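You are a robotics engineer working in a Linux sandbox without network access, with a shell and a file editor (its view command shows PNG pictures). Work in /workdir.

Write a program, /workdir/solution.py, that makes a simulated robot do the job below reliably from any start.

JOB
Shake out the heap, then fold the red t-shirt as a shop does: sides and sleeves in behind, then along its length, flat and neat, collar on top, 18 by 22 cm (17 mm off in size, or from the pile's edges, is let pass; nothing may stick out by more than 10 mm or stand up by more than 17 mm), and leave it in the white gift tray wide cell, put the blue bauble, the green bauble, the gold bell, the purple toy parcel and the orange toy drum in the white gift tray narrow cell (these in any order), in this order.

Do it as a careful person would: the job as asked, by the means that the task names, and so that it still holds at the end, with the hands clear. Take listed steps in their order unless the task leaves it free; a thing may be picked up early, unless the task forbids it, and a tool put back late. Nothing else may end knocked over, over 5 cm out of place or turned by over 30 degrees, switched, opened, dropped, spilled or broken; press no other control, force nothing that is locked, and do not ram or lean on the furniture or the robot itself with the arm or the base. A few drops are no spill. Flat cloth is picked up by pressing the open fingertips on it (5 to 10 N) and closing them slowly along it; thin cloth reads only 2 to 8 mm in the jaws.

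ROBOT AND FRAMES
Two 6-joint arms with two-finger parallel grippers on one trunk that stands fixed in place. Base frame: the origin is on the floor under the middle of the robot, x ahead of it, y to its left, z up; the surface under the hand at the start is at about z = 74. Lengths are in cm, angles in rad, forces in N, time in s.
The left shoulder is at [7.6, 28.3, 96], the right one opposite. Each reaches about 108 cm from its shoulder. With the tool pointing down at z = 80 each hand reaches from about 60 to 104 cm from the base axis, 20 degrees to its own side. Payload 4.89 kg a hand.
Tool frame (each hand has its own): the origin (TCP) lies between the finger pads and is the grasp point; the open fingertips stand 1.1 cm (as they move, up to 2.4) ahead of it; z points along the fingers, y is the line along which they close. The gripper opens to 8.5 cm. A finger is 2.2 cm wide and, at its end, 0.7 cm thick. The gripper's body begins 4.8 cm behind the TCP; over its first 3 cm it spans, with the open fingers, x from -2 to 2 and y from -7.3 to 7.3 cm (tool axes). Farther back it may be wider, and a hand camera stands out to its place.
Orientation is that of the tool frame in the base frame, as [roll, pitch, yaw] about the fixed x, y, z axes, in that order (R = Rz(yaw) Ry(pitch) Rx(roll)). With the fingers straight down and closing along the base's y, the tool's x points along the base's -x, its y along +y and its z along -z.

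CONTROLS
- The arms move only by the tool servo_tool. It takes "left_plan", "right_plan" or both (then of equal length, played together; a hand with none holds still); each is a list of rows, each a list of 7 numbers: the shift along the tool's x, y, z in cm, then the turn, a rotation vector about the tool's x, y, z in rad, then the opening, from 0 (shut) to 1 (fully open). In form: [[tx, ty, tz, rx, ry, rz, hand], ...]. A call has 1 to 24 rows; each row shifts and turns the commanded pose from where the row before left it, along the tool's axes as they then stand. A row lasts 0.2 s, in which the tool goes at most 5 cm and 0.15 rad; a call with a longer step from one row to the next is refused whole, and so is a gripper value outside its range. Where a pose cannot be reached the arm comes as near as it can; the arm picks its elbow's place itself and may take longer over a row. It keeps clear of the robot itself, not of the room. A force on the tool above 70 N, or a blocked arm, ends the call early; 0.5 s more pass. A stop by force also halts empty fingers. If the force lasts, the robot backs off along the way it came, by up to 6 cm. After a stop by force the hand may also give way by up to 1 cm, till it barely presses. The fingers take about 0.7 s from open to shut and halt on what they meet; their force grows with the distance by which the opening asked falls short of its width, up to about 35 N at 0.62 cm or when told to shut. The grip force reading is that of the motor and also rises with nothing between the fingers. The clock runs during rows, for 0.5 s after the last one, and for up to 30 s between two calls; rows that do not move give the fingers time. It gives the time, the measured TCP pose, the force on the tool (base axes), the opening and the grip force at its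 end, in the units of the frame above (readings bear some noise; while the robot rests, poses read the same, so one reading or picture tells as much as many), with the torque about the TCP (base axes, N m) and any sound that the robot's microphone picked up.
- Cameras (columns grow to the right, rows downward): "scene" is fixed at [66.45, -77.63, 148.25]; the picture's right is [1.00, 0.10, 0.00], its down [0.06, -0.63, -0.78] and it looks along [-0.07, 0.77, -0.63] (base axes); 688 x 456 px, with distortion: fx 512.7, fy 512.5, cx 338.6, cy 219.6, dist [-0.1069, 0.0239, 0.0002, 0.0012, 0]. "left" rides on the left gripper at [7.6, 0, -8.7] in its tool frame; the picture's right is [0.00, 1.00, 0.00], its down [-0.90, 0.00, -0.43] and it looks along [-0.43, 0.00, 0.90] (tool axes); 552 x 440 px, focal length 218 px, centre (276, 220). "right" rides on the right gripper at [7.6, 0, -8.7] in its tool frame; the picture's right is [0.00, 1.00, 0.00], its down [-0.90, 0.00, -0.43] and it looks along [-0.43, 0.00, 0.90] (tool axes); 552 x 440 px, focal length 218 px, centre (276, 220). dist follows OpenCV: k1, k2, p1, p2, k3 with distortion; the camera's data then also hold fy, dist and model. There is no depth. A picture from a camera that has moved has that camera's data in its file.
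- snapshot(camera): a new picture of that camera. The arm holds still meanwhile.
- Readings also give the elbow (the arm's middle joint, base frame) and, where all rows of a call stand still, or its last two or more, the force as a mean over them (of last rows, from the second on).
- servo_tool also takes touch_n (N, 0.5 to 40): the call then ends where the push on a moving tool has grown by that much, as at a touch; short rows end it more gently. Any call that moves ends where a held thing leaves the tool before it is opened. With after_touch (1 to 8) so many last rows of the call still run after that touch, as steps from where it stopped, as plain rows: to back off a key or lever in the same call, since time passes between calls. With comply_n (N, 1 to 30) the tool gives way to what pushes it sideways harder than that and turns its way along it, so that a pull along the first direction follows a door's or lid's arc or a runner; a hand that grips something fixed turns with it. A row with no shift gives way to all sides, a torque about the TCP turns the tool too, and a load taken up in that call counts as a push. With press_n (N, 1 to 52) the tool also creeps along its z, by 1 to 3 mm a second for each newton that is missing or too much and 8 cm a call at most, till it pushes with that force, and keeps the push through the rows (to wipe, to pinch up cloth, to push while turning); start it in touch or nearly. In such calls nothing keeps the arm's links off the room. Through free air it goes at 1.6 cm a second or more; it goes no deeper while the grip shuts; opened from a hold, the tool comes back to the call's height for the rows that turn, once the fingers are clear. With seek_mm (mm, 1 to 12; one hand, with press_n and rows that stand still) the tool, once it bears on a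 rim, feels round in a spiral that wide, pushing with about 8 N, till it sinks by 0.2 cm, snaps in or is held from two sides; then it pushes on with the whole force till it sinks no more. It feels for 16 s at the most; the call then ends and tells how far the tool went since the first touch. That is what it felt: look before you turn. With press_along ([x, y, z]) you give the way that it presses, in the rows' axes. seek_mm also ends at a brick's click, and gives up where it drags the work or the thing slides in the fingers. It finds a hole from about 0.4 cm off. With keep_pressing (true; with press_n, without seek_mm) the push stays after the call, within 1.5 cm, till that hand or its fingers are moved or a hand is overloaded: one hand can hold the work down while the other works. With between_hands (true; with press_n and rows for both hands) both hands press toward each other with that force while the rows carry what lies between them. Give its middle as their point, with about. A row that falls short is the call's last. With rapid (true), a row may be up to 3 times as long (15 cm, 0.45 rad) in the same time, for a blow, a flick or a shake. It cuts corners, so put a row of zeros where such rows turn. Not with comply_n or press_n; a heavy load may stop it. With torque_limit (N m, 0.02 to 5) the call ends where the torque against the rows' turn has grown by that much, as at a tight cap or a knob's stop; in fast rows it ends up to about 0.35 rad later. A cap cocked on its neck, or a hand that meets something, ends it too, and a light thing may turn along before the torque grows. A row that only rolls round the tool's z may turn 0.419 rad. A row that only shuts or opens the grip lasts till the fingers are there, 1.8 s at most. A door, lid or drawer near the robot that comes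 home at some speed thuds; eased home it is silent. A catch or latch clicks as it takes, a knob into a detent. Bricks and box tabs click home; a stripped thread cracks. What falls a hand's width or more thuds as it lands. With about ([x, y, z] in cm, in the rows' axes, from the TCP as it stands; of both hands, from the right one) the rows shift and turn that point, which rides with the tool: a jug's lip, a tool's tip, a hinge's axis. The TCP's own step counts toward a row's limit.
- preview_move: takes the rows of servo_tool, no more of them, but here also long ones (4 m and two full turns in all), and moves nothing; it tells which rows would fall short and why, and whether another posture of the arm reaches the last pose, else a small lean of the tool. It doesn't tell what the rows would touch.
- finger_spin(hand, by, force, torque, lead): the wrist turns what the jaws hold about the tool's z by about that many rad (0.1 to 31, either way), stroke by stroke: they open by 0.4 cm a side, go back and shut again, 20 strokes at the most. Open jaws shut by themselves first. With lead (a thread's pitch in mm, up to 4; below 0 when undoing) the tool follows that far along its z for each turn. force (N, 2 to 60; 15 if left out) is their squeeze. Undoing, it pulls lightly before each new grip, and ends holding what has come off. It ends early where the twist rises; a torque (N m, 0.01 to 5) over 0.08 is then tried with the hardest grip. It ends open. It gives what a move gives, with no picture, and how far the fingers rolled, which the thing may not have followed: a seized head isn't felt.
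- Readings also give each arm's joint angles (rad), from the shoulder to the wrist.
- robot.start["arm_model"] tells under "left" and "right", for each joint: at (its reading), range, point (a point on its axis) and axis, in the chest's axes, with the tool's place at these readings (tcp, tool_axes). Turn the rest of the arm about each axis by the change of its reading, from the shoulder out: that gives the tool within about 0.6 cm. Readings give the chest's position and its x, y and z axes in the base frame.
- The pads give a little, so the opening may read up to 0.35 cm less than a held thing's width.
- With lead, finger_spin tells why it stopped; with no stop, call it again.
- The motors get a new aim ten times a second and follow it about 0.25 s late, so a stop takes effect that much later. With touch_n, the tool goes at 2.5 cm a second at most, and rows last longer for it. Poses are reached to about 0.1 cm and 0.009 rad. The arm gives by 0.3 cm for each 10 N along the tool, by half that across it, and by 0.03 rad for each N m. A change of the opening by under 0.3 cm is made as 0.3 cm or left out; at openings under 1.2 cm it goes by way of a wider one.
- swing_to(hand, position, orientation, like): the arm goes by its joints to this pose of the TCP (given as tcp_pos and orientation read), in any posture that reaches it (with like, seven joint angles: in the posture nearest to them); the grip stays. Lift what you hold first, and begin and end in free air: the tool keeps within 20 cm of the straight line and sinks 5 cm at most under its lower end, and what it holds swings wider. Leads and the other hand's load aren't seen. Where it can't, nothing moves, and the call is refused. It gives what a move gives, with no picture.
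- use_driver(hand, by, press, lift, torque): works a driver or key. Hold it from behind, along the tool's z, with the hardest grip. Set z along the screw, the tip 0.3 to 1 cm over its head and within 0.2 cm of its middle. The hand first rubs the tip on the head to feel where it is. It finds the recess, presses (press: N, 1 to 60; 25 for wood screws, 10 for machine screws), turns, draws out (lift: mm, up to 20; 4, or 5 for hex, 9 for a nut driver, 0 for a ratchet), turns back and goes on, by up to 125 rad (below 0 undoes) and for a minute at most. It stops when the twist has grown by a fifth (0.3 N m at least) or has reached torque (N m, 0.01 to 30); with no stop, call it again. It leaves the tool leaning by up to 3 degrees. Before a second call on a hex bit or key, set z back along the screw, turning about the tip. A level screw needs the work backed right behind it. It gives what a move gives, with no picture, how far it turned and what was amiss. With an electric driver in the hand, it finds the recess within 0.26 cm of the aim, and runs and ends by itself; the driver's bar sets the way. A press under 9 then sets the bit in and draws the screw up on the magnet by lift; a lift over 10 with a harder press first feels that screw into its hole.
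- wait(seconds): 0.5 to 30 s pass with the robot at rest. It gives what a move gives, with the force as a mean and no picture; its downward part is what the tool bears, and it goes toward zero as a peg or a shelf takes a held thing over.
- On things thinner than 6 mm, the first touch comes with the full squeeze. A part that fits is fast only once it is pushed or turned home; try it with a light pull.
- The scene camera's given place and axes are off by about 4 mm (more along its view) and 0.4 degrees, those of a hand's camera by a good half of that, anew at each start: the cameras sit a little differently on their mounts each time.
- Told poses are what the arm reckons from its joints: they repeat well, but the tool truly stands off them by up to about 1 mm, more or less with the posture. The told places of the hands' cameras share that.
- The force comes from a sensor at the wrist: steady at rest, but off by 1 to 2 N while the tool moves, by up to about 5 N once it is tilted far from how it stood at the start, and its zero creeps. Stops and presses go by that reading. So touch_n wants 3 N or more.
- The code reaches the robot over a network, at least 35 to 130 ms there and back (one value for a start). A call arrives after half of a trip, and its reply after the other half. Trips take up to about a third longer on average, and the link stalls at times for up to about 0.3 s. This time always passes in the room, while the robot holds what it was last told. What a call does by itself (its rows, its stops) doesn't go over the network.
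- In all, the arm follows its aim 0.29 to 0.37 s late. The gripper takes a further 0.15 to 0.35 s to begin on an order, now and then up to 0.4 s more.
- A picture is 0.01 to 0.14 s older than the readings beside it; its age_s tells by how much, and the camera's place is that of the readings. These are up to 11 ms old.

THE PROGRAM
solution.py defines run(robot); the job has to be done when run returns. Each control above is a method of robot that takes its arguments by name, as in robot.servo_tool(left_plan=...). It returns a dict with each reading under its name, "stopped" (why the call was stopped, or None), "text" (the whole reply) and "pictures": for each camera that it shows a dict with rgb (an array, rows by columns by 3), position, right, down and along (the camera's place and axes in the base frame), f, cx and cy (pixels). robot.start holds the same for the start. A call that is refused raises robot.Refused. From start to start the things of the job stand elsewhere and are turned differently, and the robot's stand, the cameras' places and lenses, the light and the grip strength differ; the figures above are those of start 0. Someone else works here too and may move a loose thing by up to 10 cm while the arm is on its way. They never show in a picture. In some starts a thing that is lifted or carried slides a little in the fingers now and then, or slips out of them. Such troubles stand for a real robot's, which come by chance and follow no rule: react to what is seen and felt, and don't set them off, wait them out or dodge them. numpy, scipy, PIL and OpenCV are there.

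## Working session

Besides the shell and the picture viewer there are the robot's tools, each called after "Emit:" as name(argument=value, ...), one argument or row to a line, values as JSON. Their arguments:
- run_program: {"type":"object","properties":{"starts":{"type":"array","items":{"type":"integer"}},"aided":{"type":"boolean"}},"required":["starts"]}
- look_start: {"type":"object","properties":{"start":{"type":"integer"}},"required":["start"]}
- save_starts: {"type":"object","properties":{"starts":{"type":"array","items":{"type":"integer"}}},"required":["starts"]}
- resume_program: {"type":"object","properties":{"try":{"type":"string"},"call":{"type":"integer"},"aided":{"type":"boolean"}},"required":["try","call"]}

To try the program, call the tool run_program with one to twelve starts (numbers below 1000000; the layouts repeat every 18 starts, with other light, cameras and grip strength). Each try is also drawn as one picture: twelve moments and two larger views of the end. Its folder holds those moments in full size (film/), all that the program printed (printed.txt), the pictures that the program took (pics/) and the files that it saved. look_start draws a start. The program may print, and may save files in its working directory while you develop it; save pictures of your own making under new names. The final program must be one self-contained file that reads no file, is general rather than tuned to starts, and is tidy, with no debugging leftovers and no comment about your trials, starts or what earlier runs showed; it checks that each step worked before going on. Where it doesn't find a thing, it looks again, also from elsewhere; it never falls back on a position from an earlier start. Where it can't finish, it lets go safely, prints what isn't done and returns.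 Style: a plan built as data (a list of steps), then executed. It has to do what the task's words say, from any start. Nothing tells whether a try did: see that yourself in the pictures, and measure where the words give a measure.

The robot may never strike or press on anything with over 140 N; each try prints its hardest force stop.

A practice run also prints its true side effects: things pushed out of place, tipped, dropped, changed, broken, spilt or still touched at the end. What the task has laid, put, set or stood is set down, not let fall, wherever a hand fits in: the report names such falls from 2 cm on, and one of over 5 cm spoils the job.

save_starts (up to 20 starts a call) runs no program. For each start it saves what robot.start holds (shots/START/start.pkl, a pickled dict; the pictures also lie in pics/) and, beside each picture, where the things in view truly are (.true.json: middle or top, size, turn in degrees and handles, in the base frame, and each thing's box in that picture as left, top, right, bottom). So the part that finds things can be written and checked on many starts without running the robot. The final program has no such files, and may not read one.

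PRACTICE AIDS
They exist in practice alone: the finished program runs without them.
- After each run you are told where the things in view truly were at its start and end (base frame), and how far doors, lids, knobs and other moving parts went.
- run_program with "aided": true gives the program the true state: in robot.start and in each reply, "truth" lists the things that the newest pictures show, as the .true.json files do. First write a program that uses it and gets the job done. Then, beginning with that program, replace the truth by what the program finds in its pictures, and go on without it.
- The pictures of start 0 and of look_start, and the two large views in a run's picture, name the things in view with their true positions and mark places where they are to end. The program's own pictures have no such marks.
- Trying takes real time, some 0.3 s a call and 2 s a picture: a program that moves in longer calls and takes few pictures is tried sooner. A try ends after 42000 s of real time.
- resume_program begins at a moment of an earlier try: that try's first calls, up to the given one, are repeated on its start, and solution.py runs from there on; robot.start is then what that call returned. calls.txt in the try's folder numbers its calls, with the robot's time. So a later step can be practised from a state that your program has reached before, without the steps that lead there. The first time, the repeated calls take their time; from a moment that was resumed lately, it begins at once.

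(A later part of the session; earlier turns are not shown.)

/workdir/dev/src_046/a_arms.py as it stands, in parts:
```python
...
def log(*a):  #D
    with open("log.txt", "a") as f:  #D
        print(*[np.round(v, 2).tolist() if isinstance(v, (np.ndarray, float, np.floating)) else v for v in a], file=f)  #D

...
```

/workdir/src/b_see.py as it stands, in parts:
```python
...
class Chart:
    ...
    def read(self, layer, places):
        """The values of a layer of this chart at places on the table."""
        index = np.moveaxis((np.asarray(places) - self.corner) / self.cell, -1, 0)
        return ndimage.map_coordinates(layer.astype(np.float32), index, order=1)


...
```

View /workdir/pics/m.png

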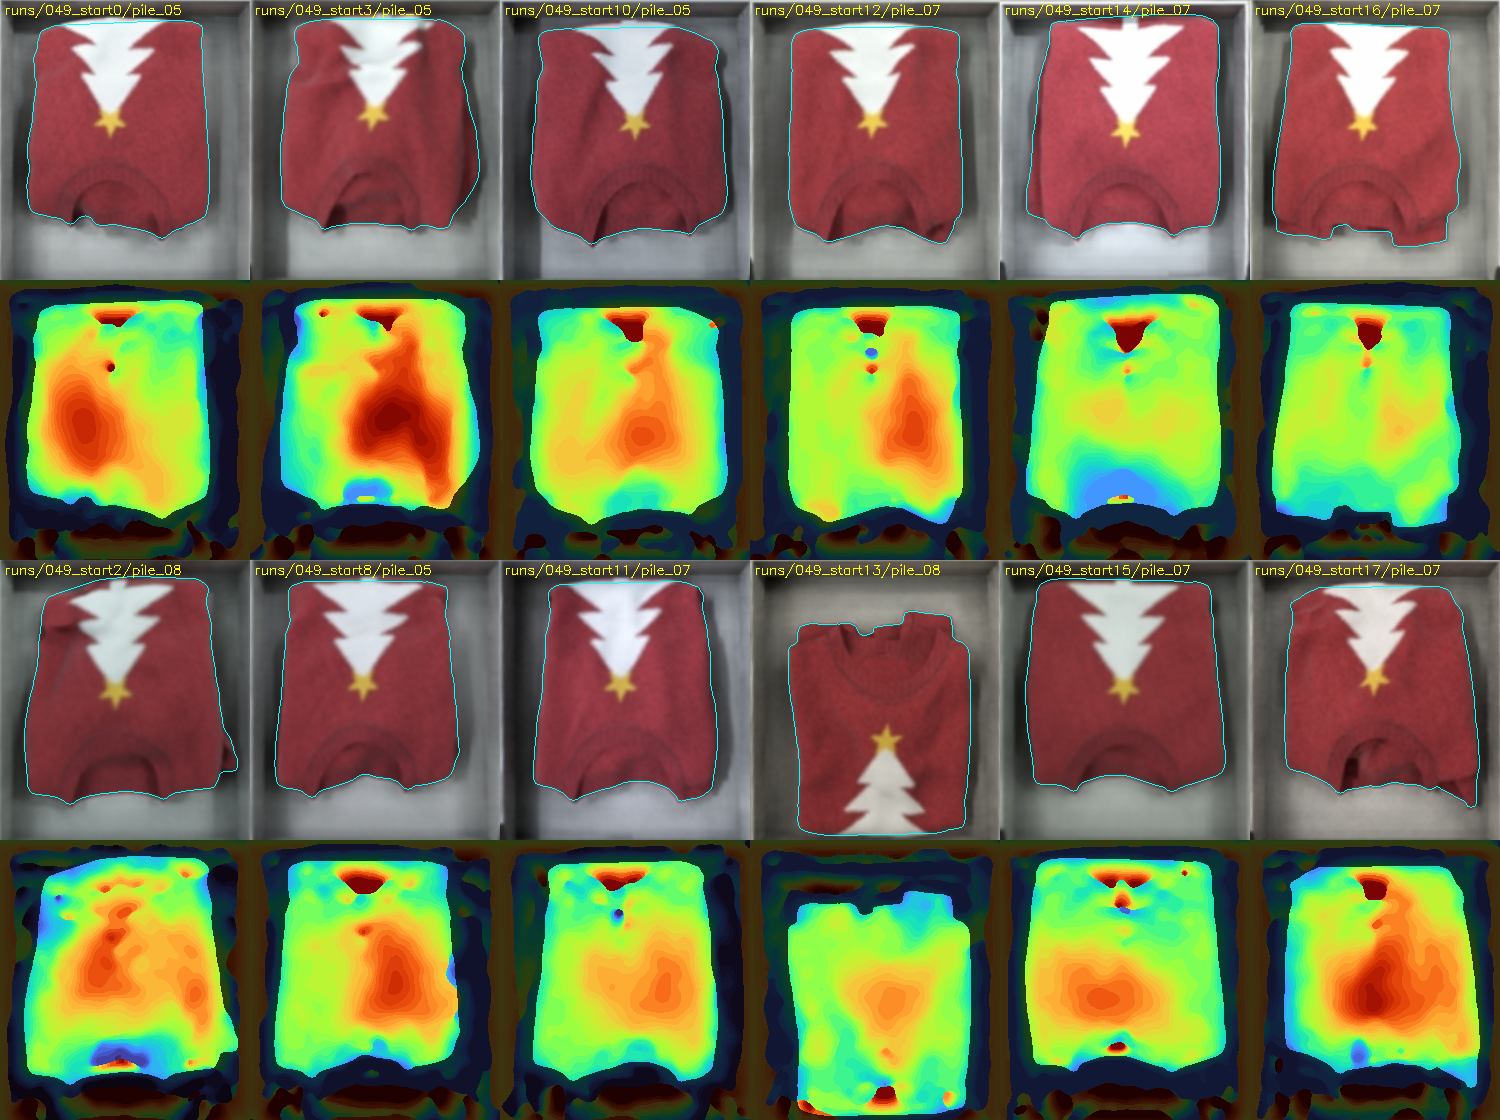

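```bash
cd /workdir && cat > dev/flaps.py <<'EOF'
import sys,glob,re,numpy as np
for d in sorted(sum([glob.glob('/workdir/runs/'+g) for g in sys.argv[1:]],[]),key=lambda d:(d.split('/')[-1][:3],int(d.split('start')[1]))):
    L=open(d+'/log.txt').read().split('\n'); out=''
    for l in L:
        if 'TRUE' in l:
            c=np.array(eval(l.split('TRUE')[1].split('neck')[0])); n=np.array(eval(l.split('neck')[1].split('top')[0])); t=float(l.split('top')[1].split()[0])-74
        if l.startswith('lay len'):
            down=np.array(eval(l.split('down')[1].split('neck')[0])); first=0 if c[2][1]>c[3][1] else 1; t0=t
            left=np.array([-down[1],down[0]]); left*=np.sign(left[1])
        def uv(p): q=p[:2]-n[:2]; return '%5.1f %4.1f %3.1f'%(q@left,q@down,p[2]-74)
        if l.startswith('fold') and 'left' in l:
            out='%s %+d t0 %.1f| t1 %.1f s1 %s h1 %s'%(d.split('/')[-1].replace('start','').ljust(6),round(down[0]),t0,t,uv(c[2+first]),uv(c[first])[:5])
        if l.startswith('fold') and 'right' in l:
            out+=' | t2 %.1f s1 %s s2 %s h %s %s'%(t,uv(c[2+first]),uv(c[3-first]),uv(c[first])[:5],uv(c[1-first])[:5])
        if l.startswith('pile'):
            g=lambda k:float(l.split(' '+k+' ')[1].split()[0])
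            print(out,'| h%.1f b%.1f'%(g('height'),g('bulge')))
EOF
python3 dev/flaps.py '049_*' '043_*' '042_*' | sort -t'|' -k3,3
```

```text
043_17 -1 t0 3.6| t1 2.4 s1  -2.7  8.0 0.2 h1 -14.7 | t2 2.2 s1  -3.4  8.1 0.1 s2   5.6  7.8 0.6 h  -3.3   3.9 | h4.2 b1.4
043_17 -1 t0 3.3| t1 2.5 s1  -2.1  9.5 0.6 h1 -16.2 | t2 2.2 s1  -3.5  9.3 0.4 s2   6.0  7.3 1.1 h  -3.1   3.1 | h3.0 b0.6
043_2  +1 t0 3.3| t1 2.8 s1  -4.9  7.8 0.1 h1 -14.7 | t2 2.2 s1  -5.1  7.6 0.1 s2   6.1  8.2 0.5 h  -3.5   4.1 | h3.1 b0.8
043_5  -1 t0 3.0| t1 2.2 s1  -4.0  8.1 0.4 h1 -15.7 | t2 2.3 s1  -4.0  8.7 0.2 s2   4.4  7.2 0.7 h  -4.7   3.5 | h4.2 b1.6
043_14 -1 t0 3.5| t1 2.8 s1  -4.7  7.4 0.1 h1 -14.9 | t2 2.3 s1  -4.8  7.4 0.1 s2   4.8  9.2 0.5 h  -4.5   2.6 | h3.7 b1.2
043_1  -1 t0 3.2| t1 2.4 s1  -3.8  9.4 0.1 h1 -16.0 | t2 2.3 s1  -5.1  9.9 0.1 s2   5.0  7.4 0.6 h  -3.3   3.6 | h3.8 b1.4
042_3  -1 t0 3.7| t1 2.4 s1  -5.9  9.0 0.1 h1 -14.9 | t2 2.3 s1  -6.9  9.7 0.1 s2   4.8  8.9 0.7 h  -6.2   3.3 | h3.8 b0.9
043_9  -1 t0 3.2| t1 2.8 s1  -3.7  9.6 0.2 h1 -17.3 | t2 2.4 s1  -4.1  9.6 0.2 s2   5.6  6.4 0.5 h  -1.5   4.1 | h3.9 b1.2
043_14 +1 t0 3.9| t1 2.9 s1  -4.8  8.9 0.1 h1 -16.3 | t2 2.4 s1  -5.3  9.6 0.1 s2   3.6  7.3 1.0 h  -4.4   4.2 | h3.6 b1.1
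042_10 -1 t0 3.0| t1 2.4 s1  -6.6  7.5 0.2 h1 -16.4 | t2 2.4 s1  -6.8  7.6 0.1 s2   5.9  8.1 0.7 h  -2.0   0.5 | h5.0 b1.9
043_0  -1 t0 3.0| t1 3.0 s1  -1.9  8.8 0.1 h1 -13.8 | t2 2.5 s1  -1.6  9.0 0.1 s2   6.3  7.8 1.0 h  -1.6   5.8 | h4.0 b1.1
043_2  -1 t0 3.3| t1 2.5 s1  -2.0 10.7 0.8 h1 -15.2 | t2 2.5 s1  -2.3 11.1 0.8 s2   4.1  7.9 1.4 h  -4.9   3.1 | h4.3 b1.5
049_0  -1 t0 3.6| t1 2.7 s1  -4.0  9.3 0.1 h1 -14.5 | t2 2.5 s1  -4.6  9.9 0.1 s2   7.2  7.4 0.5 h  -1.0   4.7 | h4.7 b1.6
042_12 +1 t0 4.2| t1 2.6 s1  -7.3  9.0 0.1 h1 -16.0 | t2 2.5 s1  -7.8  9.8 0.1 s2   5.6  7.9 0.5 h  -0.5   3.3 | h4.0 b1.2
043_4  -1 t0 3.4| t1 2.5 s1  -3.7  7.8 0.4 h1 -13.0 | t2 2.6 s1  -3.8  8.2 0.1 s2   4.8  7.5 1.1 h  -5.1   2.9 | h3.6 b0.9
049_14 -1 t0 3.2| t1 2.8 s1  -4.0  8.0 0.1 h1 -15.1 | t2 2.6 s1  -4.0  9.1 0.1 s2   5.7 10.4 1.7 h  -5.6   3.0 | h3.1 b0.6
042_0  +1 t0 3.6| t1 2.1 s1  -4.3  9.6 0.8 h1 -15.5 | t2 2.6 s1  -4.3  9.5 1.0 s2   5.5  7.1 0.9 h  -2.1   3.5 | h4.1 b1.2
042_14 -1 t0 3.0| t1 2.6 s1  -2.3  9.2 0.1 h1 -15.6 | t2 2.6 s1  -4.5 10.2 0.7 s2   4.5  7.0 0.7 h  -3.0   2.3 | h3.5 b1.1
043_11 -1 t0 3.4| t1 2.3 s1  -3.8  8.5 0.1 h1 -16.0 | t2 2.6 s1  -5.0  8.3 0.1 s2   3.6  7.6 0.5 h  -2.6   3.5 | h3.8 b1.1
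042_10 +1 t0 4.3| t1 2.3 s1  -6.9  7.4 0.1 h1 -15.6 | t2 2.6 s1  -6.6  7.5 0.1 s2   4.4  7.8 0.8 h  -2.5   3.1 | h3.2 b0.9
042_17 +1 t0 3.1| t1 2.4 s1  -7.2  8.6 0.1 h1 -16.3 | t2 2.6 s1  -7.0  8.6 0.2 s2   3.4  8.0 1.7 h  -3.6   2.6 | h3.1 b0.9
042_14 -1 t0 3.6| t1 2.6 s1  -5.7  7.4 0.1 h1 -14.7 | t2 2.6 s1  -7.3  7.7 0.1 s2   3.9  7.3 0.5 h  -3.9   0.9 | h4.5 b1.2
042_7  +1 t0 3.9| t1 2.7 s1  -4.0  8.4 0.1 h1 -15.3 | t2 2.7 s1  -0.9  8.5 0.9 s2   5.5  7.8 0.7 h  -0.6   2.4 | h3.6 b0.9
042_17 -1 t0 2.5| t1 2.5 s1  -2.4  7.9 0.1 h1 -15.7 | t2 2.7 s1  -3.5  8.6 0.1 s2   3.6  7.2 0.5 h  -2.0   1.1 | h4.1 b1.4
042_6  -1 t0 3.7| t1 2.4 s1  -3.0 10.1 0.1 h1 -14.7 | t2 2.7 s1  -4.1 10.2 0.1 s2   4.4  7.2 0.5 h  -1.3   3.7 | h4.0 b1.1
049_15 -1 t0 2.6| t1 2.4 s1  -5.0  8.2 0.3 h1 -13.3 | t2 2.7 s1  -5.9  7.8 0.1 s2   4.1  7.6 0.5 h  -2.9   5.3 | h4.2 b1.4
042_13 -1 t0 3.4| t1 2.7 s1  -1.4  9.0 0.1 h1 -15.7 | t2 2.8 s1  -2.3  9.1 0.2 s2   5.6  7.5 0.6 h  -3.8   1.4 | h4.7 b1.5
043_13 -1 t0 3.0| t1 2.4 s1  -3.3  9.2 0.1 h1 -15.3 | t2 2.8 s1  -3.3  9.2 0.1 s2   3.8  7.9 0.5 h  -4.2   4.2 | h4.1 b1.5
042_17 -1 t0 4.0| t1 2.6 s1  -4.2 10.1 0.5 h1 -15.3 | t2 2.8 s1  -5.4 11.1 0.7 s2   4.4  8.5 0.5 h  -3.0   3.9 | h4.1 b1.2
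049_16 -1 t0 3.2| t1 2.6 s1  -4.9  8.0 0.2 h1 -15.1 | t2 2.8 s1  -6.5  7.6 0.1 s2   4.3  7.7 0.9 h  -3.4   3.0 | h3.3 b0.8
042_7  +1 t0 3.5| t1 2.9 s1  -6.7  8.1 0.3 h1 -16.4 | t2 2.8 s1  -6.6  7.9 0.1 s2   4.1  7.8 0.4 h  -1.9   3.9 | h3.6 b0.8
049_13 +1 t0 2.9| t1 1.9 s1  -6.6 10.0 0.1 h1 -17.0 | t2 2.8 s1  -6.8 10.3 0.1 s2   2.1  8.9 1.6 h  -3.6   2.8 | h3.7 b1.1
043_15 -1 t0 3.5| t1 2.2 s1  -1.1 10.2 0.1 h1 -14.4 | t2 2.9 s1  -2.3 10.1 0.1 s2   0.3  8.1 0.5 h  -4.9   5.5 | h4.5 b1.6
049_10 -1 t0 2.6| t1 2.9 s1  -3.1 10.0 0.1 h1 -14.4 | t2 2.9 s1  -2.8 10.7 0.1 s2   4.2  9.5 0.5 h  -4.7   2.0 | h4.1 b1.2
042_3  -1 t0 2.8| t1 2.7 s1  -5.1  9.3 0.1 h1 -13.6 | t2 2.9 s1  -5.2 10.1 0.1 s2   4.2  8.7 0.9 h  -4.5   1.9 | h4.0 b1.2
042_13 -1 t0 3.1| t1 3.2 s1  -4.6  8.1 0.1 h1 -15.4 | t2 2.9 s1  -5.9  9.2 0.1 s2   3.4  7.8 0.8 h  -3.3   1.4 | h3.8 b1.5
049_11 -1 t0 2.5| t1 2.4 s1  -2.1  9.5 0.1 h1 -15.8 | t2 3.0 s1  -3.2  9.9 0.1 s2   1.1  6.1 1.3 h  -0.2   4.8 | h4.0 b1.2
043_11 +1 t0 4.4| t1 2.9 s1  -2.7  7.3 0.5 h1 -16.9 | t2 3.0 s1  -4.6  9.0 0.1 s2   3.3  7.5 1.0 h  -1.1   4.7 | h5.0 b1.8
043_15 -1 t0 2.9| t1 2.6 s1  -4.8  9.5 0.1 h1 -15.7 | t2 3.0 s1  -4.7  9.2 0.1 s2   2.1  6.3 0.5 h  -2.4   4.6 | h3.9 b0.9
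043_9  -1 t0 3.1| t1 2.4 s1  -4.2  9.9 0.1 h1 -14.8 | t2 3.0 s1  -4.8 10.0 0.1 s2   4.0  6.3 1.1 h  -3.7   3.2 | h4.0 b1.5
042_6  -1 t0 3.6| t1 2.4 s1  -5.6  8.4 0.3 h1 -14.4 | t2 3.0 s1  -5.8  7.6 0.1 s2   4.2  7.8 1.3 h  -4.3   2.2 | h4.1 b1.2
042_16 +1 t0 3.4| t1 3.2 s1  -5.5  8.1 0.1 h1 -14.3 | t2 3.0 s1  -5.8  8.0 0.1 s2   4.9  7.4 1.2 h  -1.2   6.5 | h3.8 b1.4
049_12 -1 t0 3.1| t1 2.3 s1  -5.1  9.6 0.1 h1 -15.0 | t2 3.0 s1  -5.8  9.7 0.1 s2   5.3  7.3 1.2 h  -2.1   5.4 | h4.4 b1.5
042_16 -1 t0 3.3| t1 2.8 s1  -6.2  8.7 0.1 h1 -16.0 | t2 3.0 s1  -6.9 10.4 0.1 s2   4.0  7.1 0.5 h  -3.1   3.0 | h4.8 b0.9
042_12 +1 t0 3.3| t1 2.6 s1  -5.7  8.6 0.1 h1 -17.8 | t2 3.0 s1  -7.3  9.5 0.1 s2   2.3  7.0 1.2 h  -1.7   0.5 | h4.2 b1.4
042_7  -1 t0 3.6| t1 2.6 s1  -4.3  8.1 0.7 h1 -13.6 | t2 3.1 s1   4.1  8.5 0.8 s2   2.8  8.2 1.2 h  -3.7   2.3 | h5.1 b2.2
042_14 -1 t0 2.9| t1 2.7 s1  -1.9  9.0 0.1 h1 -15.5 | t2 3.1 s1  -2.8  9.3 0.1 s2   6.0  8.2 0.6 h  -3.5   3.9 | h3.5 b0.6
049_8  -1 t0 3.3| t1 2.7 s1  -0.9  8.9 0.1 h1 -13.9 | t2 3.1 s1  -2.9 10.2 0.1 s2   2.3  7.5 0.8 h  -2.4   5.6 | h4.4 b1.6
042_16 -1 t0 3.0| t1 2.3 s1  -4.0  8.4 0.1 h1 -15.3 | t2 3.1 s1  -5.1  8.8 0.1 s2   3.8  7.8 0.6 h  -2.7   1.4 | h3.8 b1.1
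042_10 -1 t0 3.4| t1 2.6 s1   1.4 11.2 0.1 h1 -14.2 | t2 3.2 s1   1.8 11.4 0.1 s2   1.7  7.0 1.6 h  -7.5   3.6 | h3.6 b1.1
042_3  -1 t0 2.8| t1 2.8 s1  -0.6 11.6 0.1 h1 -14.7 | t2 3.2 s1  -2.8 12.5 0.1 s2   0.4  8.0 1.0 h  -3.9   6.1 | h4.8 b1.5
043_8  -1 t0 2.7| t1 2.1 s1  -3.3  8.4 0.1 h1 -15.2 | t2 3.2 s1  -3.3  7.9 0.1 s2   4.1  6.3 1.0 h  -2.3   4.8 | h4.3 b1.4
042_0  -1 t0 3.4| t1 2.4 s1  -2.7 10.9 0.9 h1 -15.6 | t2 3.2 s1  -5.3 11.6 0.6 s2   0.6  7.8 1.3 h  -2.7   6.3 | h4.2 b1.1
042_0  +1 t0 3.7| t1 3.5 s1  -3.1 10.1 0.5 h1 -14.3 | t2 3.3 s1  -2.9 10.1 0.7 s2   1.9  7.2 1.8 h  -1.8   2.6 | h4.3 b1.5
043_1  -1 t0 2.8| t1 2.9 s1  -4.0  8.7 0.1 h1 -15.6 | t2 3.3 s1  -4.0  9.3 0.1 s2   3.7  6.9 1.2 h  -5.0   2.1 | h4.7 b2.1
042_15 +1 t0 3.4| t1 2.9 s1  -5.6  7.0 0.1 h1 -16.1 | t2 3.3 s1  -6.4  7.2 0.1 s2   3.7  7.3 0.8 h  -2.8   2.5 | h3.8 b1.1
043_13 +1 t0 3.7| t1 2.9 s1  -0.4  6.5 0.1 h1 -14.2 | t2 3.4 s1  -0.7  6.9 0.1 s2   2.7  8.4 0.5 h  -2.7   1.7 | h4.4 b1.2
043_4  +1 t0 3.2| t1 3.4 s1  -3.7  6.9 0.3 h1 -14.2 | t2 3.4 s1  -3.6  6.9 0.2 s2   1.8 10.4 0.5 h  -3.6   2.5 | h4.2 b1.2
042_4  -1 t0 4.2| t1 3.0 s1  -5.6  7.9 0.6 h1 -16.4 | t2 3.5 s1  -7.0  8.5 0.2 s2   2.5  6.7 1.7 h  -6.3   0.3 | h4.5 b1.9
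049_2  -1 t0 3.4| t1 2.3 s1  -5.2  8.0 0.2 h1 -15.9 | t2 3.6 s1  -5.6  8.8 0.1 s2   4.7  8.9 0.5 h  -0.7   5.9 | h4.1 b1.2
042_13 +1 t0 3.5| t1 3.0 s1  -2.7  7.5 0.5 h1 -15.7 | t2 3.7 s1  -3.5  8.6 0.3 s2   2.4  7.5 0.5 h  -0.3   2.2 | h4.4 b1.8
042_6  +1 t0 3.6| t1 3.0 s1  -6.3  7.8 0.1 h1 -16.3 | t2 3.7 s1  -6.3  8.6 0.1 s2   4.9  6.8 0.5 h   0.2   5.8 | h4.0 b0.8
043_8  -1 t0 3.9| t1 2.9 s1  -1.1  8.1 0.8 h1 -14.3 | t2 3.8 s1  -2.4  9.2 0.6 s2   3.6  7.4 1.0 h  -3.3   3.7 | h4.4 b1.6
049_17 -1 t0 3.0| t1 2.5 s1  -3.9  7.7 0.1 h1 -14.9 | t2 3.8 s1  -4.4  8.9 0.1 s2   3.8  9.3 0.5 h  -3.1   1.0 | h4.8 b1.5
043_0  -1 t0 3.6| t1 2.6 s1  -4.0  9.7 0.1 h1 -15.1 | t2 3.8 s1  -4.9  9.7 0.1 s2   1.7  6.7 0.6 h  -3.7   2.7 | h5.0 b2.1
049_3  -1 t0 3.5| t1 2.5 s1  -5.1  8.4 0.1 h1 -13.6 | t2 3.8 s1  -5.6  9.2 0.1 s2   3.1  8.9 1.5 h  -4.3   2.6 | h5.2 b1.9
042_12 -1 t0 3.4| t1 2.8 s1  -4.6  9.7 0.1 h1 -14.2 | t2 4.6 s1  -4.4 10.6 0.1 s2   2.1  7.0 2.5 h  -2.6  -0.7 | h5.6 b2.4
```

```bash
cd /workdir && sed -n 1,87p src/x_side.py | cut -c1-220; ls runs | head -80 | tr '\n' ' '
```

```text
X = dict(shoulder=SHOULDER_PATH, hem=HEM_PATH, stages=(), pauses=(), step=3.5, stretch=0.0, names=("right",), inset=2.0, width=3.0, widths=STRIP_WIDTHS, shots=False, relax=0.34, keep=0.0)
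S1=[(3,5),(8,11),(14.5,17.3),(16.3,17.3),(16,15.7),(13,13.7),(9.5,11),(5.5,7),(2.5,3.6)]
H1=[(2,4),(6,8),(10,11),(11.3,11.5),(11,10.3),(9.5,8.7),(7.8,6.9),(4.7,4.7),(2.2,2.8)]
H2=[(2,4),(6,8),(10,10.5),(11.3,10.5),(11.3,8.6),(10.6,7.2),(9.5,6.0),(5.3,4.8),(2.5,3)]
S2=[(3,5),(8,11),(14.5,17),(16.3,17),(16.3,14.8),(13,13),(10,10.3),(5.5,6.3),(2.5,3.3)]
X.update(shoulder=S1, hem=H1)
X.update(VARIANT)
DEV_CLOCK, DEV_PASS = (330, 800), True
from itertools import combinations
class Relief:
    LEVELS = np.arange(-0.2, 6.6, 0.15)
    def __init__(self, pictures, centre, half=(15, 13), level=2.8):
        self.chart = chart = Chart(pictures[-1], centre, half, level, cell=0.1)
        greys = [np.log(p["rgb"].sum(-1, dtype=np.float32) + 30) for p in pictures]
        scores = []
        for level in self.LEVELS:
            grains = []
            for picture, grey in zip(pictures, greys):
                pixels = pixel_of(picture, np.dstack([chart.places, np.full(chart.seen.shape, TABLE + level)]))
                view = cv2.remap(grey, pixels.astype(np.float32), None, cv2.INTER_LINEAR)
                grain = cv2.GaussianBlur(view, (0, 0), 0.8) - cv2.GaussianBlur(view, (0, 0), 4)
                grains.append(grain / np.sqrt(cv2.GaussianBlur(grain ** 2, (0, 0), 3) + 1e-5))
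            scores.append(cv2.GaussianBlur(np.mean([a * b for a, b in combinations(grains, 2)], 0), (0, 0), 6))
        self.height, self.sure = self.LEVELS[np.argmax(scores, 0)], np.max(scores, 0)
        self.inner = (cv2.erode(chart.opened(chart.red & chart.seen, 0.3).astype(np.uint8), disc(6)) > 0) & (self.sure > 0.25)
        self.smooth = ndimage.median_filter(self.height, 7)
        best = np.unravel_index(np.argmax(self.smooth * self.inner), self.inner.shape)
        self.peak, self.top, self.usual = chart.places[best], self.smooth[best], np.median(self.height[self.inner])
def strip_relief(work, centre):
    pictures = [work.view_from("right", (*(centre + d[:2]), d[2]), fingers_down(np.pi / 2, 0.0)) for d in ((-4, 6, 98), (4, 6, 98), (0, 9, 102))]
    r = Relief(pictures, centre, (24, 15), 1.5)
    log("relief top", r.top, "median", r.usual, "pct", np.percentile(r.height[r.inner], [10, 90, 98]), "at", r.peak)
    v = cv2.applyColorMap(np.clip(r.height / 4.5 * 255, 0, 255).astype(np.uint8), cv2.COLORMAP_TURBO)
    v[r.sure < 0.2] //= 3
    _N.append(0)
    cv2.imwrite("rel_%02d.png" % len(_N), np.vstack([r.chart.rgb[..., ::-1].astype(np.uint8), v]))
LEAN = [None]
def along(paths, grasp):
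    ways = {h: [] for h in paths}
    for points in zip(*paths.values()):
        hinge = unit(np.subtract(points[0][0], points[-1][0]))
        for h, (spot, height) in zip(paths, points):
            splay = LEAN[0][h == "right"] * min(1, height / X.get("full", 9))
            ways[h].append(within_reach(h, spot, height, turn([splay, 0, 0]) @ grasp[h], hinge))
    return ways
def side_fold(work, self, name):
    LEAN[0] = X.get("lean_" + name, (-0.6, 0.6))
    self.along = along
    first = name == "left"
    lay = self.lay
    side = np.sign(normal(lay.down)[1]) * (1 if first else -1)
    W = np.array(X["widths"])
    if first:
        shoulder, hem = np.array([lay.neck, (lay.side(1, 1) + lay.side(-1, 1)) / 2]) + side * W / 2
    else:
        shoulder, hem = np.array([lay.side(-side, 0), lay.side(-side, 1)]) + side * W
    ends = [(lay.place(shoulder, lay.top(shoulder) + X["inset"]), X["shoulder"], lay.down),
            (lay.place(hem, lay.bottom(hem) - 2.2), X["hem"], -lay.down)]
    drag = max(5.0, min(-16.0, work.mat.left - 8) - ends[0][0][1]) if first else X.get("drag", 0.0)
    grips = self.pinch(self.fold_options(ends, side * normal(lay.down), drag), width=X["width"])
    paths = {h: [(spot + work.spot(h) - grip.spot - grip.inward * X["stretch"] / 2 * min(1, k / 2, X["relax"] * (len(grip.path) - 1 - k) + X["keep"]), height) for k, (spot, height) in enumerate(grip.path)] for h, grip in
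    cuts = sorted({0, *X["stages"], *X["pauses"], len(paths["left"])})
    for a, b in zip(cuts, cuts[1:]):
        self.carry({h: p[a:b] for h, p in paths.items()}, step=X["step"])
        if b in X["stages"]:
            work.say("stage %d" % b); work.truth()
            if X["shots"]:
                work.picture("left"); work.picture("right")
    self.release()
    self.lay = lay = Lay(work.see_shirt(), lay.down)
    edge, widths = lay.edge(side, 0.09, 0.96), [lay.width(share) for share in (0.1, 0.3, 0.5, 0.7, 0.9)]
    crooked = np.ptp(edge - np.polyval(np.polyfit(range(len(edge)), edge, 1), range(len(edge))))
    log("fold t=%.0f" % work.reading["clock"], name, "edge range", np.ptp(edge), crooked, "widths", *widths, "neck to edge", side * (lay.side(side, 0.3) - lay.neck), "len", lay.length, lay.collar_error, "star v", lay.sta
    DEBUG(lay)
def sides(work, self):
    shirt = work.see_shirt()
    self.lay = Lay(shirt, np.array([-np.sign(shirt.star[0] - shirt.centre[0]), 0.0]))
    if X["names"][0] == "left":
        self.lay = self.lay.straightened()
    log("X", VARIANT)
    if X.get("before"):
        strip_relief(work, shirt.centre)
    for name in X["names"]:
        side_fold(work, self, name)
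        strip_relief(work, self.lay.shirt.centre + (0, 3 * (name == "left")))
def DEVPLAN(plan, work, folder, packer):
    return [plan[0], Step("last", sides, (work, folder), "last", 0)]
002_start0 003_start0 003_start1 003_start3 003_start4 004_start0 004_start1 004_start4 005_start0 006_start0 007_start0 008_start0 008_start10 008_start2 008_start4 008_start5 008_start7 008_start8 008_start9 009_start0 010_start0 011_start0 012_start0 013_start0 014_start0 015_start0 016_start0 017_start0 018_start0 018_start1 018_start10 018_start11 018_start12 018_start13 018_start14 018_start15 018_start17 018_start3 018_start5 018_start8 019_start12 020_start12 021_start12 022_start12 023_start5 024_start21 024_start23 024_start26 024_start28 024_start29 024_start31 024_start34 024_start35 025_start23 025_start26 025_start29 025_start30 025_start31 025_start34 026_start1 026_start10 026_start11 026_start12 026_start13 026_start14 026_start15 026_start16 026_start17 026_start3 026_start5 026_start8 027_start0 027_start12 027_start13 027_start14 027_start16 027_start17 027_start2 027_start4 027_start6 
```

```bash
cd /workdir && for d in runs/02[89]_* runs/03*_* runs/040_*; do if grep -q stage $d/log.txt 2>/dev/null; then echo "== $d"; grep "^X\|stage\|TRUE\|^fold\|^relief" $d/log.txt | sed 's/ open .*//; s/ F\[[^]]*\] o=[0-9.]* g=[0-9]*//g' | cut -c1-200; fi; done | head -90; python3 -c "import mujoco" ; which gcc g++ cc; python3 -c "import numba"
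```

```text
== runs/033_start14
     TRUE [[34.1, -22.3, 74.1], [35.3, -37.8, 74.2], [66.4, -47.4, 74.9], [68.1, -24.6, 74.1]] neck [76.3, -24.7, 74.2] top 76.5
X {'stages': (2, 3, 4, 5, 6, 7, 8, 9, 10), 'shots': True}
   stage 2 t=141/884 l[36.7, -29.6, 80.0] r[73.7, -30.5, 81.0]
     TRUE [[34.0, -22.6, 74.1], [36.3, -36.5, 74.4], [68.6, -43.0, 75.0], [68.1, -24.6, 74.1]] neck [76.2, -25.3, 74.2] top 79.7
   stage 3 t=143/939 l[36.8, -25.2, 84.1] r[73.8, -26.2, 86.9]
     TRUE [[34.4, -22.8, 74.2], [36.8, -30.0, 75.9], [69.6, -33.8, 74.8], [68.1, -24.6, 74.1]] neck [76.4, -23.4, 77.4] top 85.8
   stage 4 t=145/970 l[36.8, -20.0, 88.5] r[73.7, -19.6, 93.5]
     TRUE [[35.6, -23.0, 74.3], [37.4, -23.8, 79.8], [70.4, -22.9, 77.2], [68.1, -24.6, 74.1]] neck [76.4, -17.5, 83.9] top 92.4
   stage 5 t=146/998 l[36.8, -18.0, 89.0] r[73.8, -17.5, 93.5]
     TRUE [[35.7, -22.9, 74.3], [37.3, -21.1, 80.2], [70.3, -18.3, 76.1], [68.1, -24.6, 74.1]] neck [76.5, -15.7, 83.8] top 92.3
   stage 6 t=148/1037 l[36.8, -18.0, 87.0] r[73.7, -17.6, 90.1]
     TRUE [[35.7, -22.9, 74.3], [37.5, -20.5, 78.4], [70.2, -18.1, 75.3], [68.1, -24.6, 74.1]] neck [76.1, -16.8, 80.5] top 88.9
   stage 7 t=150/1069 l[36.8, -20.0, 84.5] r[73.7, -21.1, 87.5]
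     TRUE [[35.7, -22.9, 74.3], [37.7, -22.0, 76.7], [70.1, -18.1, 75.2], [68.1, -24.6, 74.1]] neck [75.6, -18.8, 78.2] top 86.3
   stage 8 t=152/1099 l[36.9, -21.4, 82.6] r[73.7, -24.1, 85.0]
     TRUE [[35.7, -22.9, 74.3], [38.2, -22.6, 75.1], [70.0, -18.1, 75.2], [68.1, -24.6, 74.1]] neck [75.2, -19.4, 77.5] top 83.9
   stage 9 t=153/1129 l[36.8, -26.0, 81.5] r[73.7, -28.0, 81.5]
     TRUE [[35.7, -22.9, 74.3], [38.0, -23.0, 74.9], [70.0, -18.2, 75.3], [68.1, -24.6, 74.1]] neck [75.8, -20.6, 76.7] top 80.3
   stage 10 t=155/1159 l[36.8, -29.1, 79.3] r[73.8, -30.6, 79.4]
     TRUE [[35.4, -23.0, 74.2], [36.9, -24.7, 74.6], [69.9, -18.6, 75.5], [68.1, -24.7, 74.1]] neck [75.8, -23.0, 74.4] top 78.3
     TRUE [[35.1, -23.1, 74.2], [36.0, -26.4, 74.2], [69.8, -20.7, 75.5], [67.8, -26.2, 74.1]] neck [76.0, -25.0, 74.3] top 78.0
fold t=162 right edge range 1.6 1.48 widths 16.2 15.4 14.7 15.5 16.3 neck to edge 7.8 len 42.04 0.46 star v 10.45
== runs/037_start14
     TRUE [[34.6, -14.4, 74.2], [35.7, -44.5, 74.2], [64.7, -49.9, 74.2], [66.7, -14.5, 74.1]] neck [76.2, -30.8, 74.2] top 77.2
X {'stretch': 2.0, 'before': True, 'names': ('left',), 'stages': (2, 3, 4, 5, 6, 7, 8, 9, 10, 11), 'shots': True, 'widths': (17.6, 17.2)}
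relief top 1.75 median 0.25 pct [0.1, 0.7, 1.0] at [37.01, -33.35]
   stage 2 t=122/671 l[36.9, -21.9, 80.1] r[73.2, -23.8, 81.0]
     TRUE [[34.3, -17.0, 74.1], [35.0, -42.0, 74.2], [64.7, -49.6, 74.8], [66.5, -15.1, 74.1]] neck [76.6, -29.0, 74.2] top 79.9
   stage 3 t=124/713 l[36.2, -25.2, 84.0] r[73.7, -29.3, 87.0]
     TRUE [[34.8, -24.3, 75.4], [35.0, -42.0, 74.2], [64.7, -49.6, 74.8], [68.4, -20.8, 74.2]] neck [76.6, -30.8, 76.9] top 86.0
   stage 4 t=126/751 l[36.5, -29.2, 87.0] r[73.8, -35.7, 93.3]
     TRUE [[35.7, -28.1, 78.8], [35.8, -42.0, 74.2], [64.8, -49.7, 74.7], [70.1, -31.0, 77.2]] neck [77.1, -35.9, 83.0] top 92.3
   stage 5 t=127/780 l[36.4, -30.4, 87.6] r[73.8, -37.6, 93.3]
     TRUE [[35.7, -29.4, 79.3], [35.8, -42.0, 74.2], [64.8, -49.7, 74.7], [69.9, -33.4, 77.1]] neck [77.0, -37.0, 82.9] top 92.3
   stage 6 t=128/807 l[36.3, -30.2, 86.3] r[73.8, -37.4, 91.6]
     TRUE [[35.5, -29.3, 77.9], [35.8, -42.0, 74.2], [64.8, -49.7, 74.7], [69.7, -32.9, 75.6]] neck [77.1, -36.3, 81.3] top 90.6
   stage 7 t=130/839 l[36.4, -28.6, 84.6] r[73.8, -34.2, 89.8]
     TRUE [[35.4, -27.8, 76.2], [35.8, -42.0, 74.2], [64.8, -49.6, 74.7], [69.5, -32.1, 74.3]] neck [77.1, -33.8, 79.5] top 88.8
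   stage 8 t=131/871 l[36.3, -27.2, 83.1] r[73.8, -30.9, 87.0]
     TRUE [[34.9, -26.4, 74.4], [35.8, -42.0, 74.2], [64.8, -49.6, 74.8], [69.2, -32.0, 74.1]] neck [77.1, -30.4, 76.8] top 86.0
   stage 9 t=132/906 l[36.4, -24.4, 80.9] r[73.8, -26.6, 83.2]
     TRUE [[34.4, -25.6, 74.2], [35.8, -42.0, 74.2], [64.9, -49.6, 74.8], [69.2, -31.9, 74.1]] neck [76.9, -28.8, 74.2] top 82.1
   stage 10 t=134/946 l[36.6, -22.2, 79.2] r[73.4, -23.1, 80.0]
     TRUE [[34.2, -25.5, 74.2], [35.7, -42.0, 74.2], [64.9, -49.6, 74.9], [69.1, -31.9, 74.1]] neck [76.6, -28.4, 74.2] top 78.9
   stage 11 t=135/980 l[36.9, -20.2, 78.0] r[73.0, -20.2, 78.0]
     TRUE [[34.0, -23.9, 74.2], [35.3, -41.8, 74.2], [64.9, -49.5, 74.9], [69.2, -31.9, 74.1]] neck [76.4, -28.0, 74.2] top 76.9
     TRUE [[34.3, -20.0, 74.2], [34.9, -37.8, 74.2], [66.2, -47.5, 74.9], [69.0, -29.1, 74.1]] neck [76.2, -24.4, 74.2] top 76.4
fold t=141 left edge range 0.9 0.94 widths 28.05 31.45 24.3 24.1 24.3 neck to edge 8.74 len 42.83 0.22 star v 10.79
relief top 2.2 median 0.25 pct [0.1, 1.3, 1.6] at [35.4, -22.74]which: no gcc in (/usr/local/sbin:/usr/local/bin:/usr/sbin:/usr/bin:/sbin:/bin)
which: no g++ in (/usr/local/sbin:/usr/local/bin:/usr/sbin:/usr/bin:/sbin:/bin)
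which: no cc in (/usr/local/sbin:/usr/local/bin:/usr/sbin:/usr/bin:/sbin:/bin)
Traceback (most recent call last):
  File "<string>", line 1, in <module>
    import numba
ModuleNotFoundError: No module named 'numba'
```

```bash
cd /workdir && grep -A12 "^lay len" runs/049_start3/log.txt | cut -c1-420; grep "drag" runs/049_*/log.txt | cut -c1-80
```

```text
lay len 42.81 collar err 0.18 widths 31.7 31.7 down [-1.0, 0.02] neck off -0.11 star v 11.02
   pinch t=104/2161 l[42.8, -15.5, 76.6] F[-1, 0, 6] o=0.21 g=43 r[78.4, -16.0, 76.6] F[0, 0, 6] o=0.32 g=43
     drag 5.0 before 1.0
     TRUE [[41.1, -16.0, 74.2], [41.8, -31.9, 74.2], [71.7, -41.2, 74.9], [74.6, -24.0, 74.1]] neck [83.1, -19.1, 74.2] top 76.5 open 0.7 corners [[41.5, -32.9, 74.2], [76.6, -37.9, 75.3], [81.3, -10.7, 75.9], [40.9, -9.5, 75.1]] c [63.2, -22.3, 74.7]
fold t=116 left edge range 1.1 0.87 widths 27.8 30.1 23.5 23.7 23.8 neck to edge 8.57 len 42.75 0.36 star v 11.55
   pinch t=129/2668 l[43.5, -28.2, 76.7] F[-1, 1, 6] o=0.28 g=5 r[79.9, -27.8, 76.7] F[1, -1, 5] o=0.37 g=12
     drag 0.0 before 0.0
     TRUE [[43.4, -17.2, 74.2], [43.0, -24.1, 74.2], [75.3, -17.3, 75.5], [74.8, -26.0, 74.1]] neck [84.1, -20.6, 74.2] top 77.8 open 0.5 corners [[41.5, -28.9, 75.2], [82.0, -28.3, 75.2], [83.7, -12.1, 75.3], [42.2, -11.1, 75.2]] c [64.8, -19.5, 75.1]
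fold t=143 right edge range 1.5 1.31 widths 17.1 17.2 17.1 18.0 17.7 neck to edge 9.17 len 43.02 0.4 star v 11.1
tray [65.9, 20.45, -0.0] 0.8100000023841858 0.8799999952316284
   pinch t=160/3370 l[64.5, -14.1, 77.0] F[-1, 0, 10] o=0.71 g=39 r[64.4, -25.1, 76.8] F[-2, 1, 11] o=0.71 g=9
   hung t=165/3557 l[75.1, 29.7, 107.3] F[0, -1, 0] o=0.71 g=37 r[75.0, 17.5, 107.0] F[0, 0, -3] o=0.71 g=7
     TRUE [[73.5, 28.9, 85.8], [71.1, 22.0, 86.4], [77.0, 25.3, 96.7], [73.6, 25.2, 93.4]] neck [77.9, 23.6, 88.1] top 108.6 open 0.13 corners [[78.4, 15.7, 91.2], [82.9, 27.1, 91.6], [70.8, 31.4, 90.9], [68.1, 18.7, 85.9]] c [74.8, 24.4, 98.5]
runs/049_start0/log.txt:     drag 5.0 before 1.0
runs/049_start0/log.txt:     drag 0.0 before 0.0
runs/049_start10/log.txt:     drag 5.0 before 1.0
runs/049_start10/log.txt:     drag 0.0 before 0.0
runs/049_start11/log.txt:     drag 10.3 before 6.29
runs/049_start11/log.txt:     drag 0.0 before 0.0
runs/049_start12/log.txt:     drag 5.0 before 1.0
runs/049_start12/log.txt:     drag 0.0 before 0.0
runs/049_start13/log.txt:     drag 7.37 before 3.36
runs/049_start13/log.txt:     drag 0.0 before 0.0
runs/049_start14/log.txt:     drag 5.0 before 1.0
runs/049_start14/log.txt:     drag 0.0 before 0.0
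runs/049_start15/log.txt:     drag 8.25 before 4.25
runs/049_start15/log.txt:     drag 0.0 before 0.0
runs/049_start16/log.txt:     drag 10.19 before 6.19
runs/049_start16/log.txt:     drag 0.0 before 0.0
runs/049_start17/log.txt:     drag 8.77 before 4.77
runs/049_start17/log.txt:     drag 0.0 before 0.0
runs/049_start2/log.txt:     drag 5.0 before 1.0
runs/049_start2/log.txt:     drag 0.0 before 0.0
runs/049_start3/log.txt:     drag 5.0 before 1.0
runs/049_start3/log.txt:     drag 0.0 before 0.0
runs/049_start8/log.txt:     drag 5.0 before 1.0
runs/049_start8/log.txt:     drag 0.0 before 0.0
```

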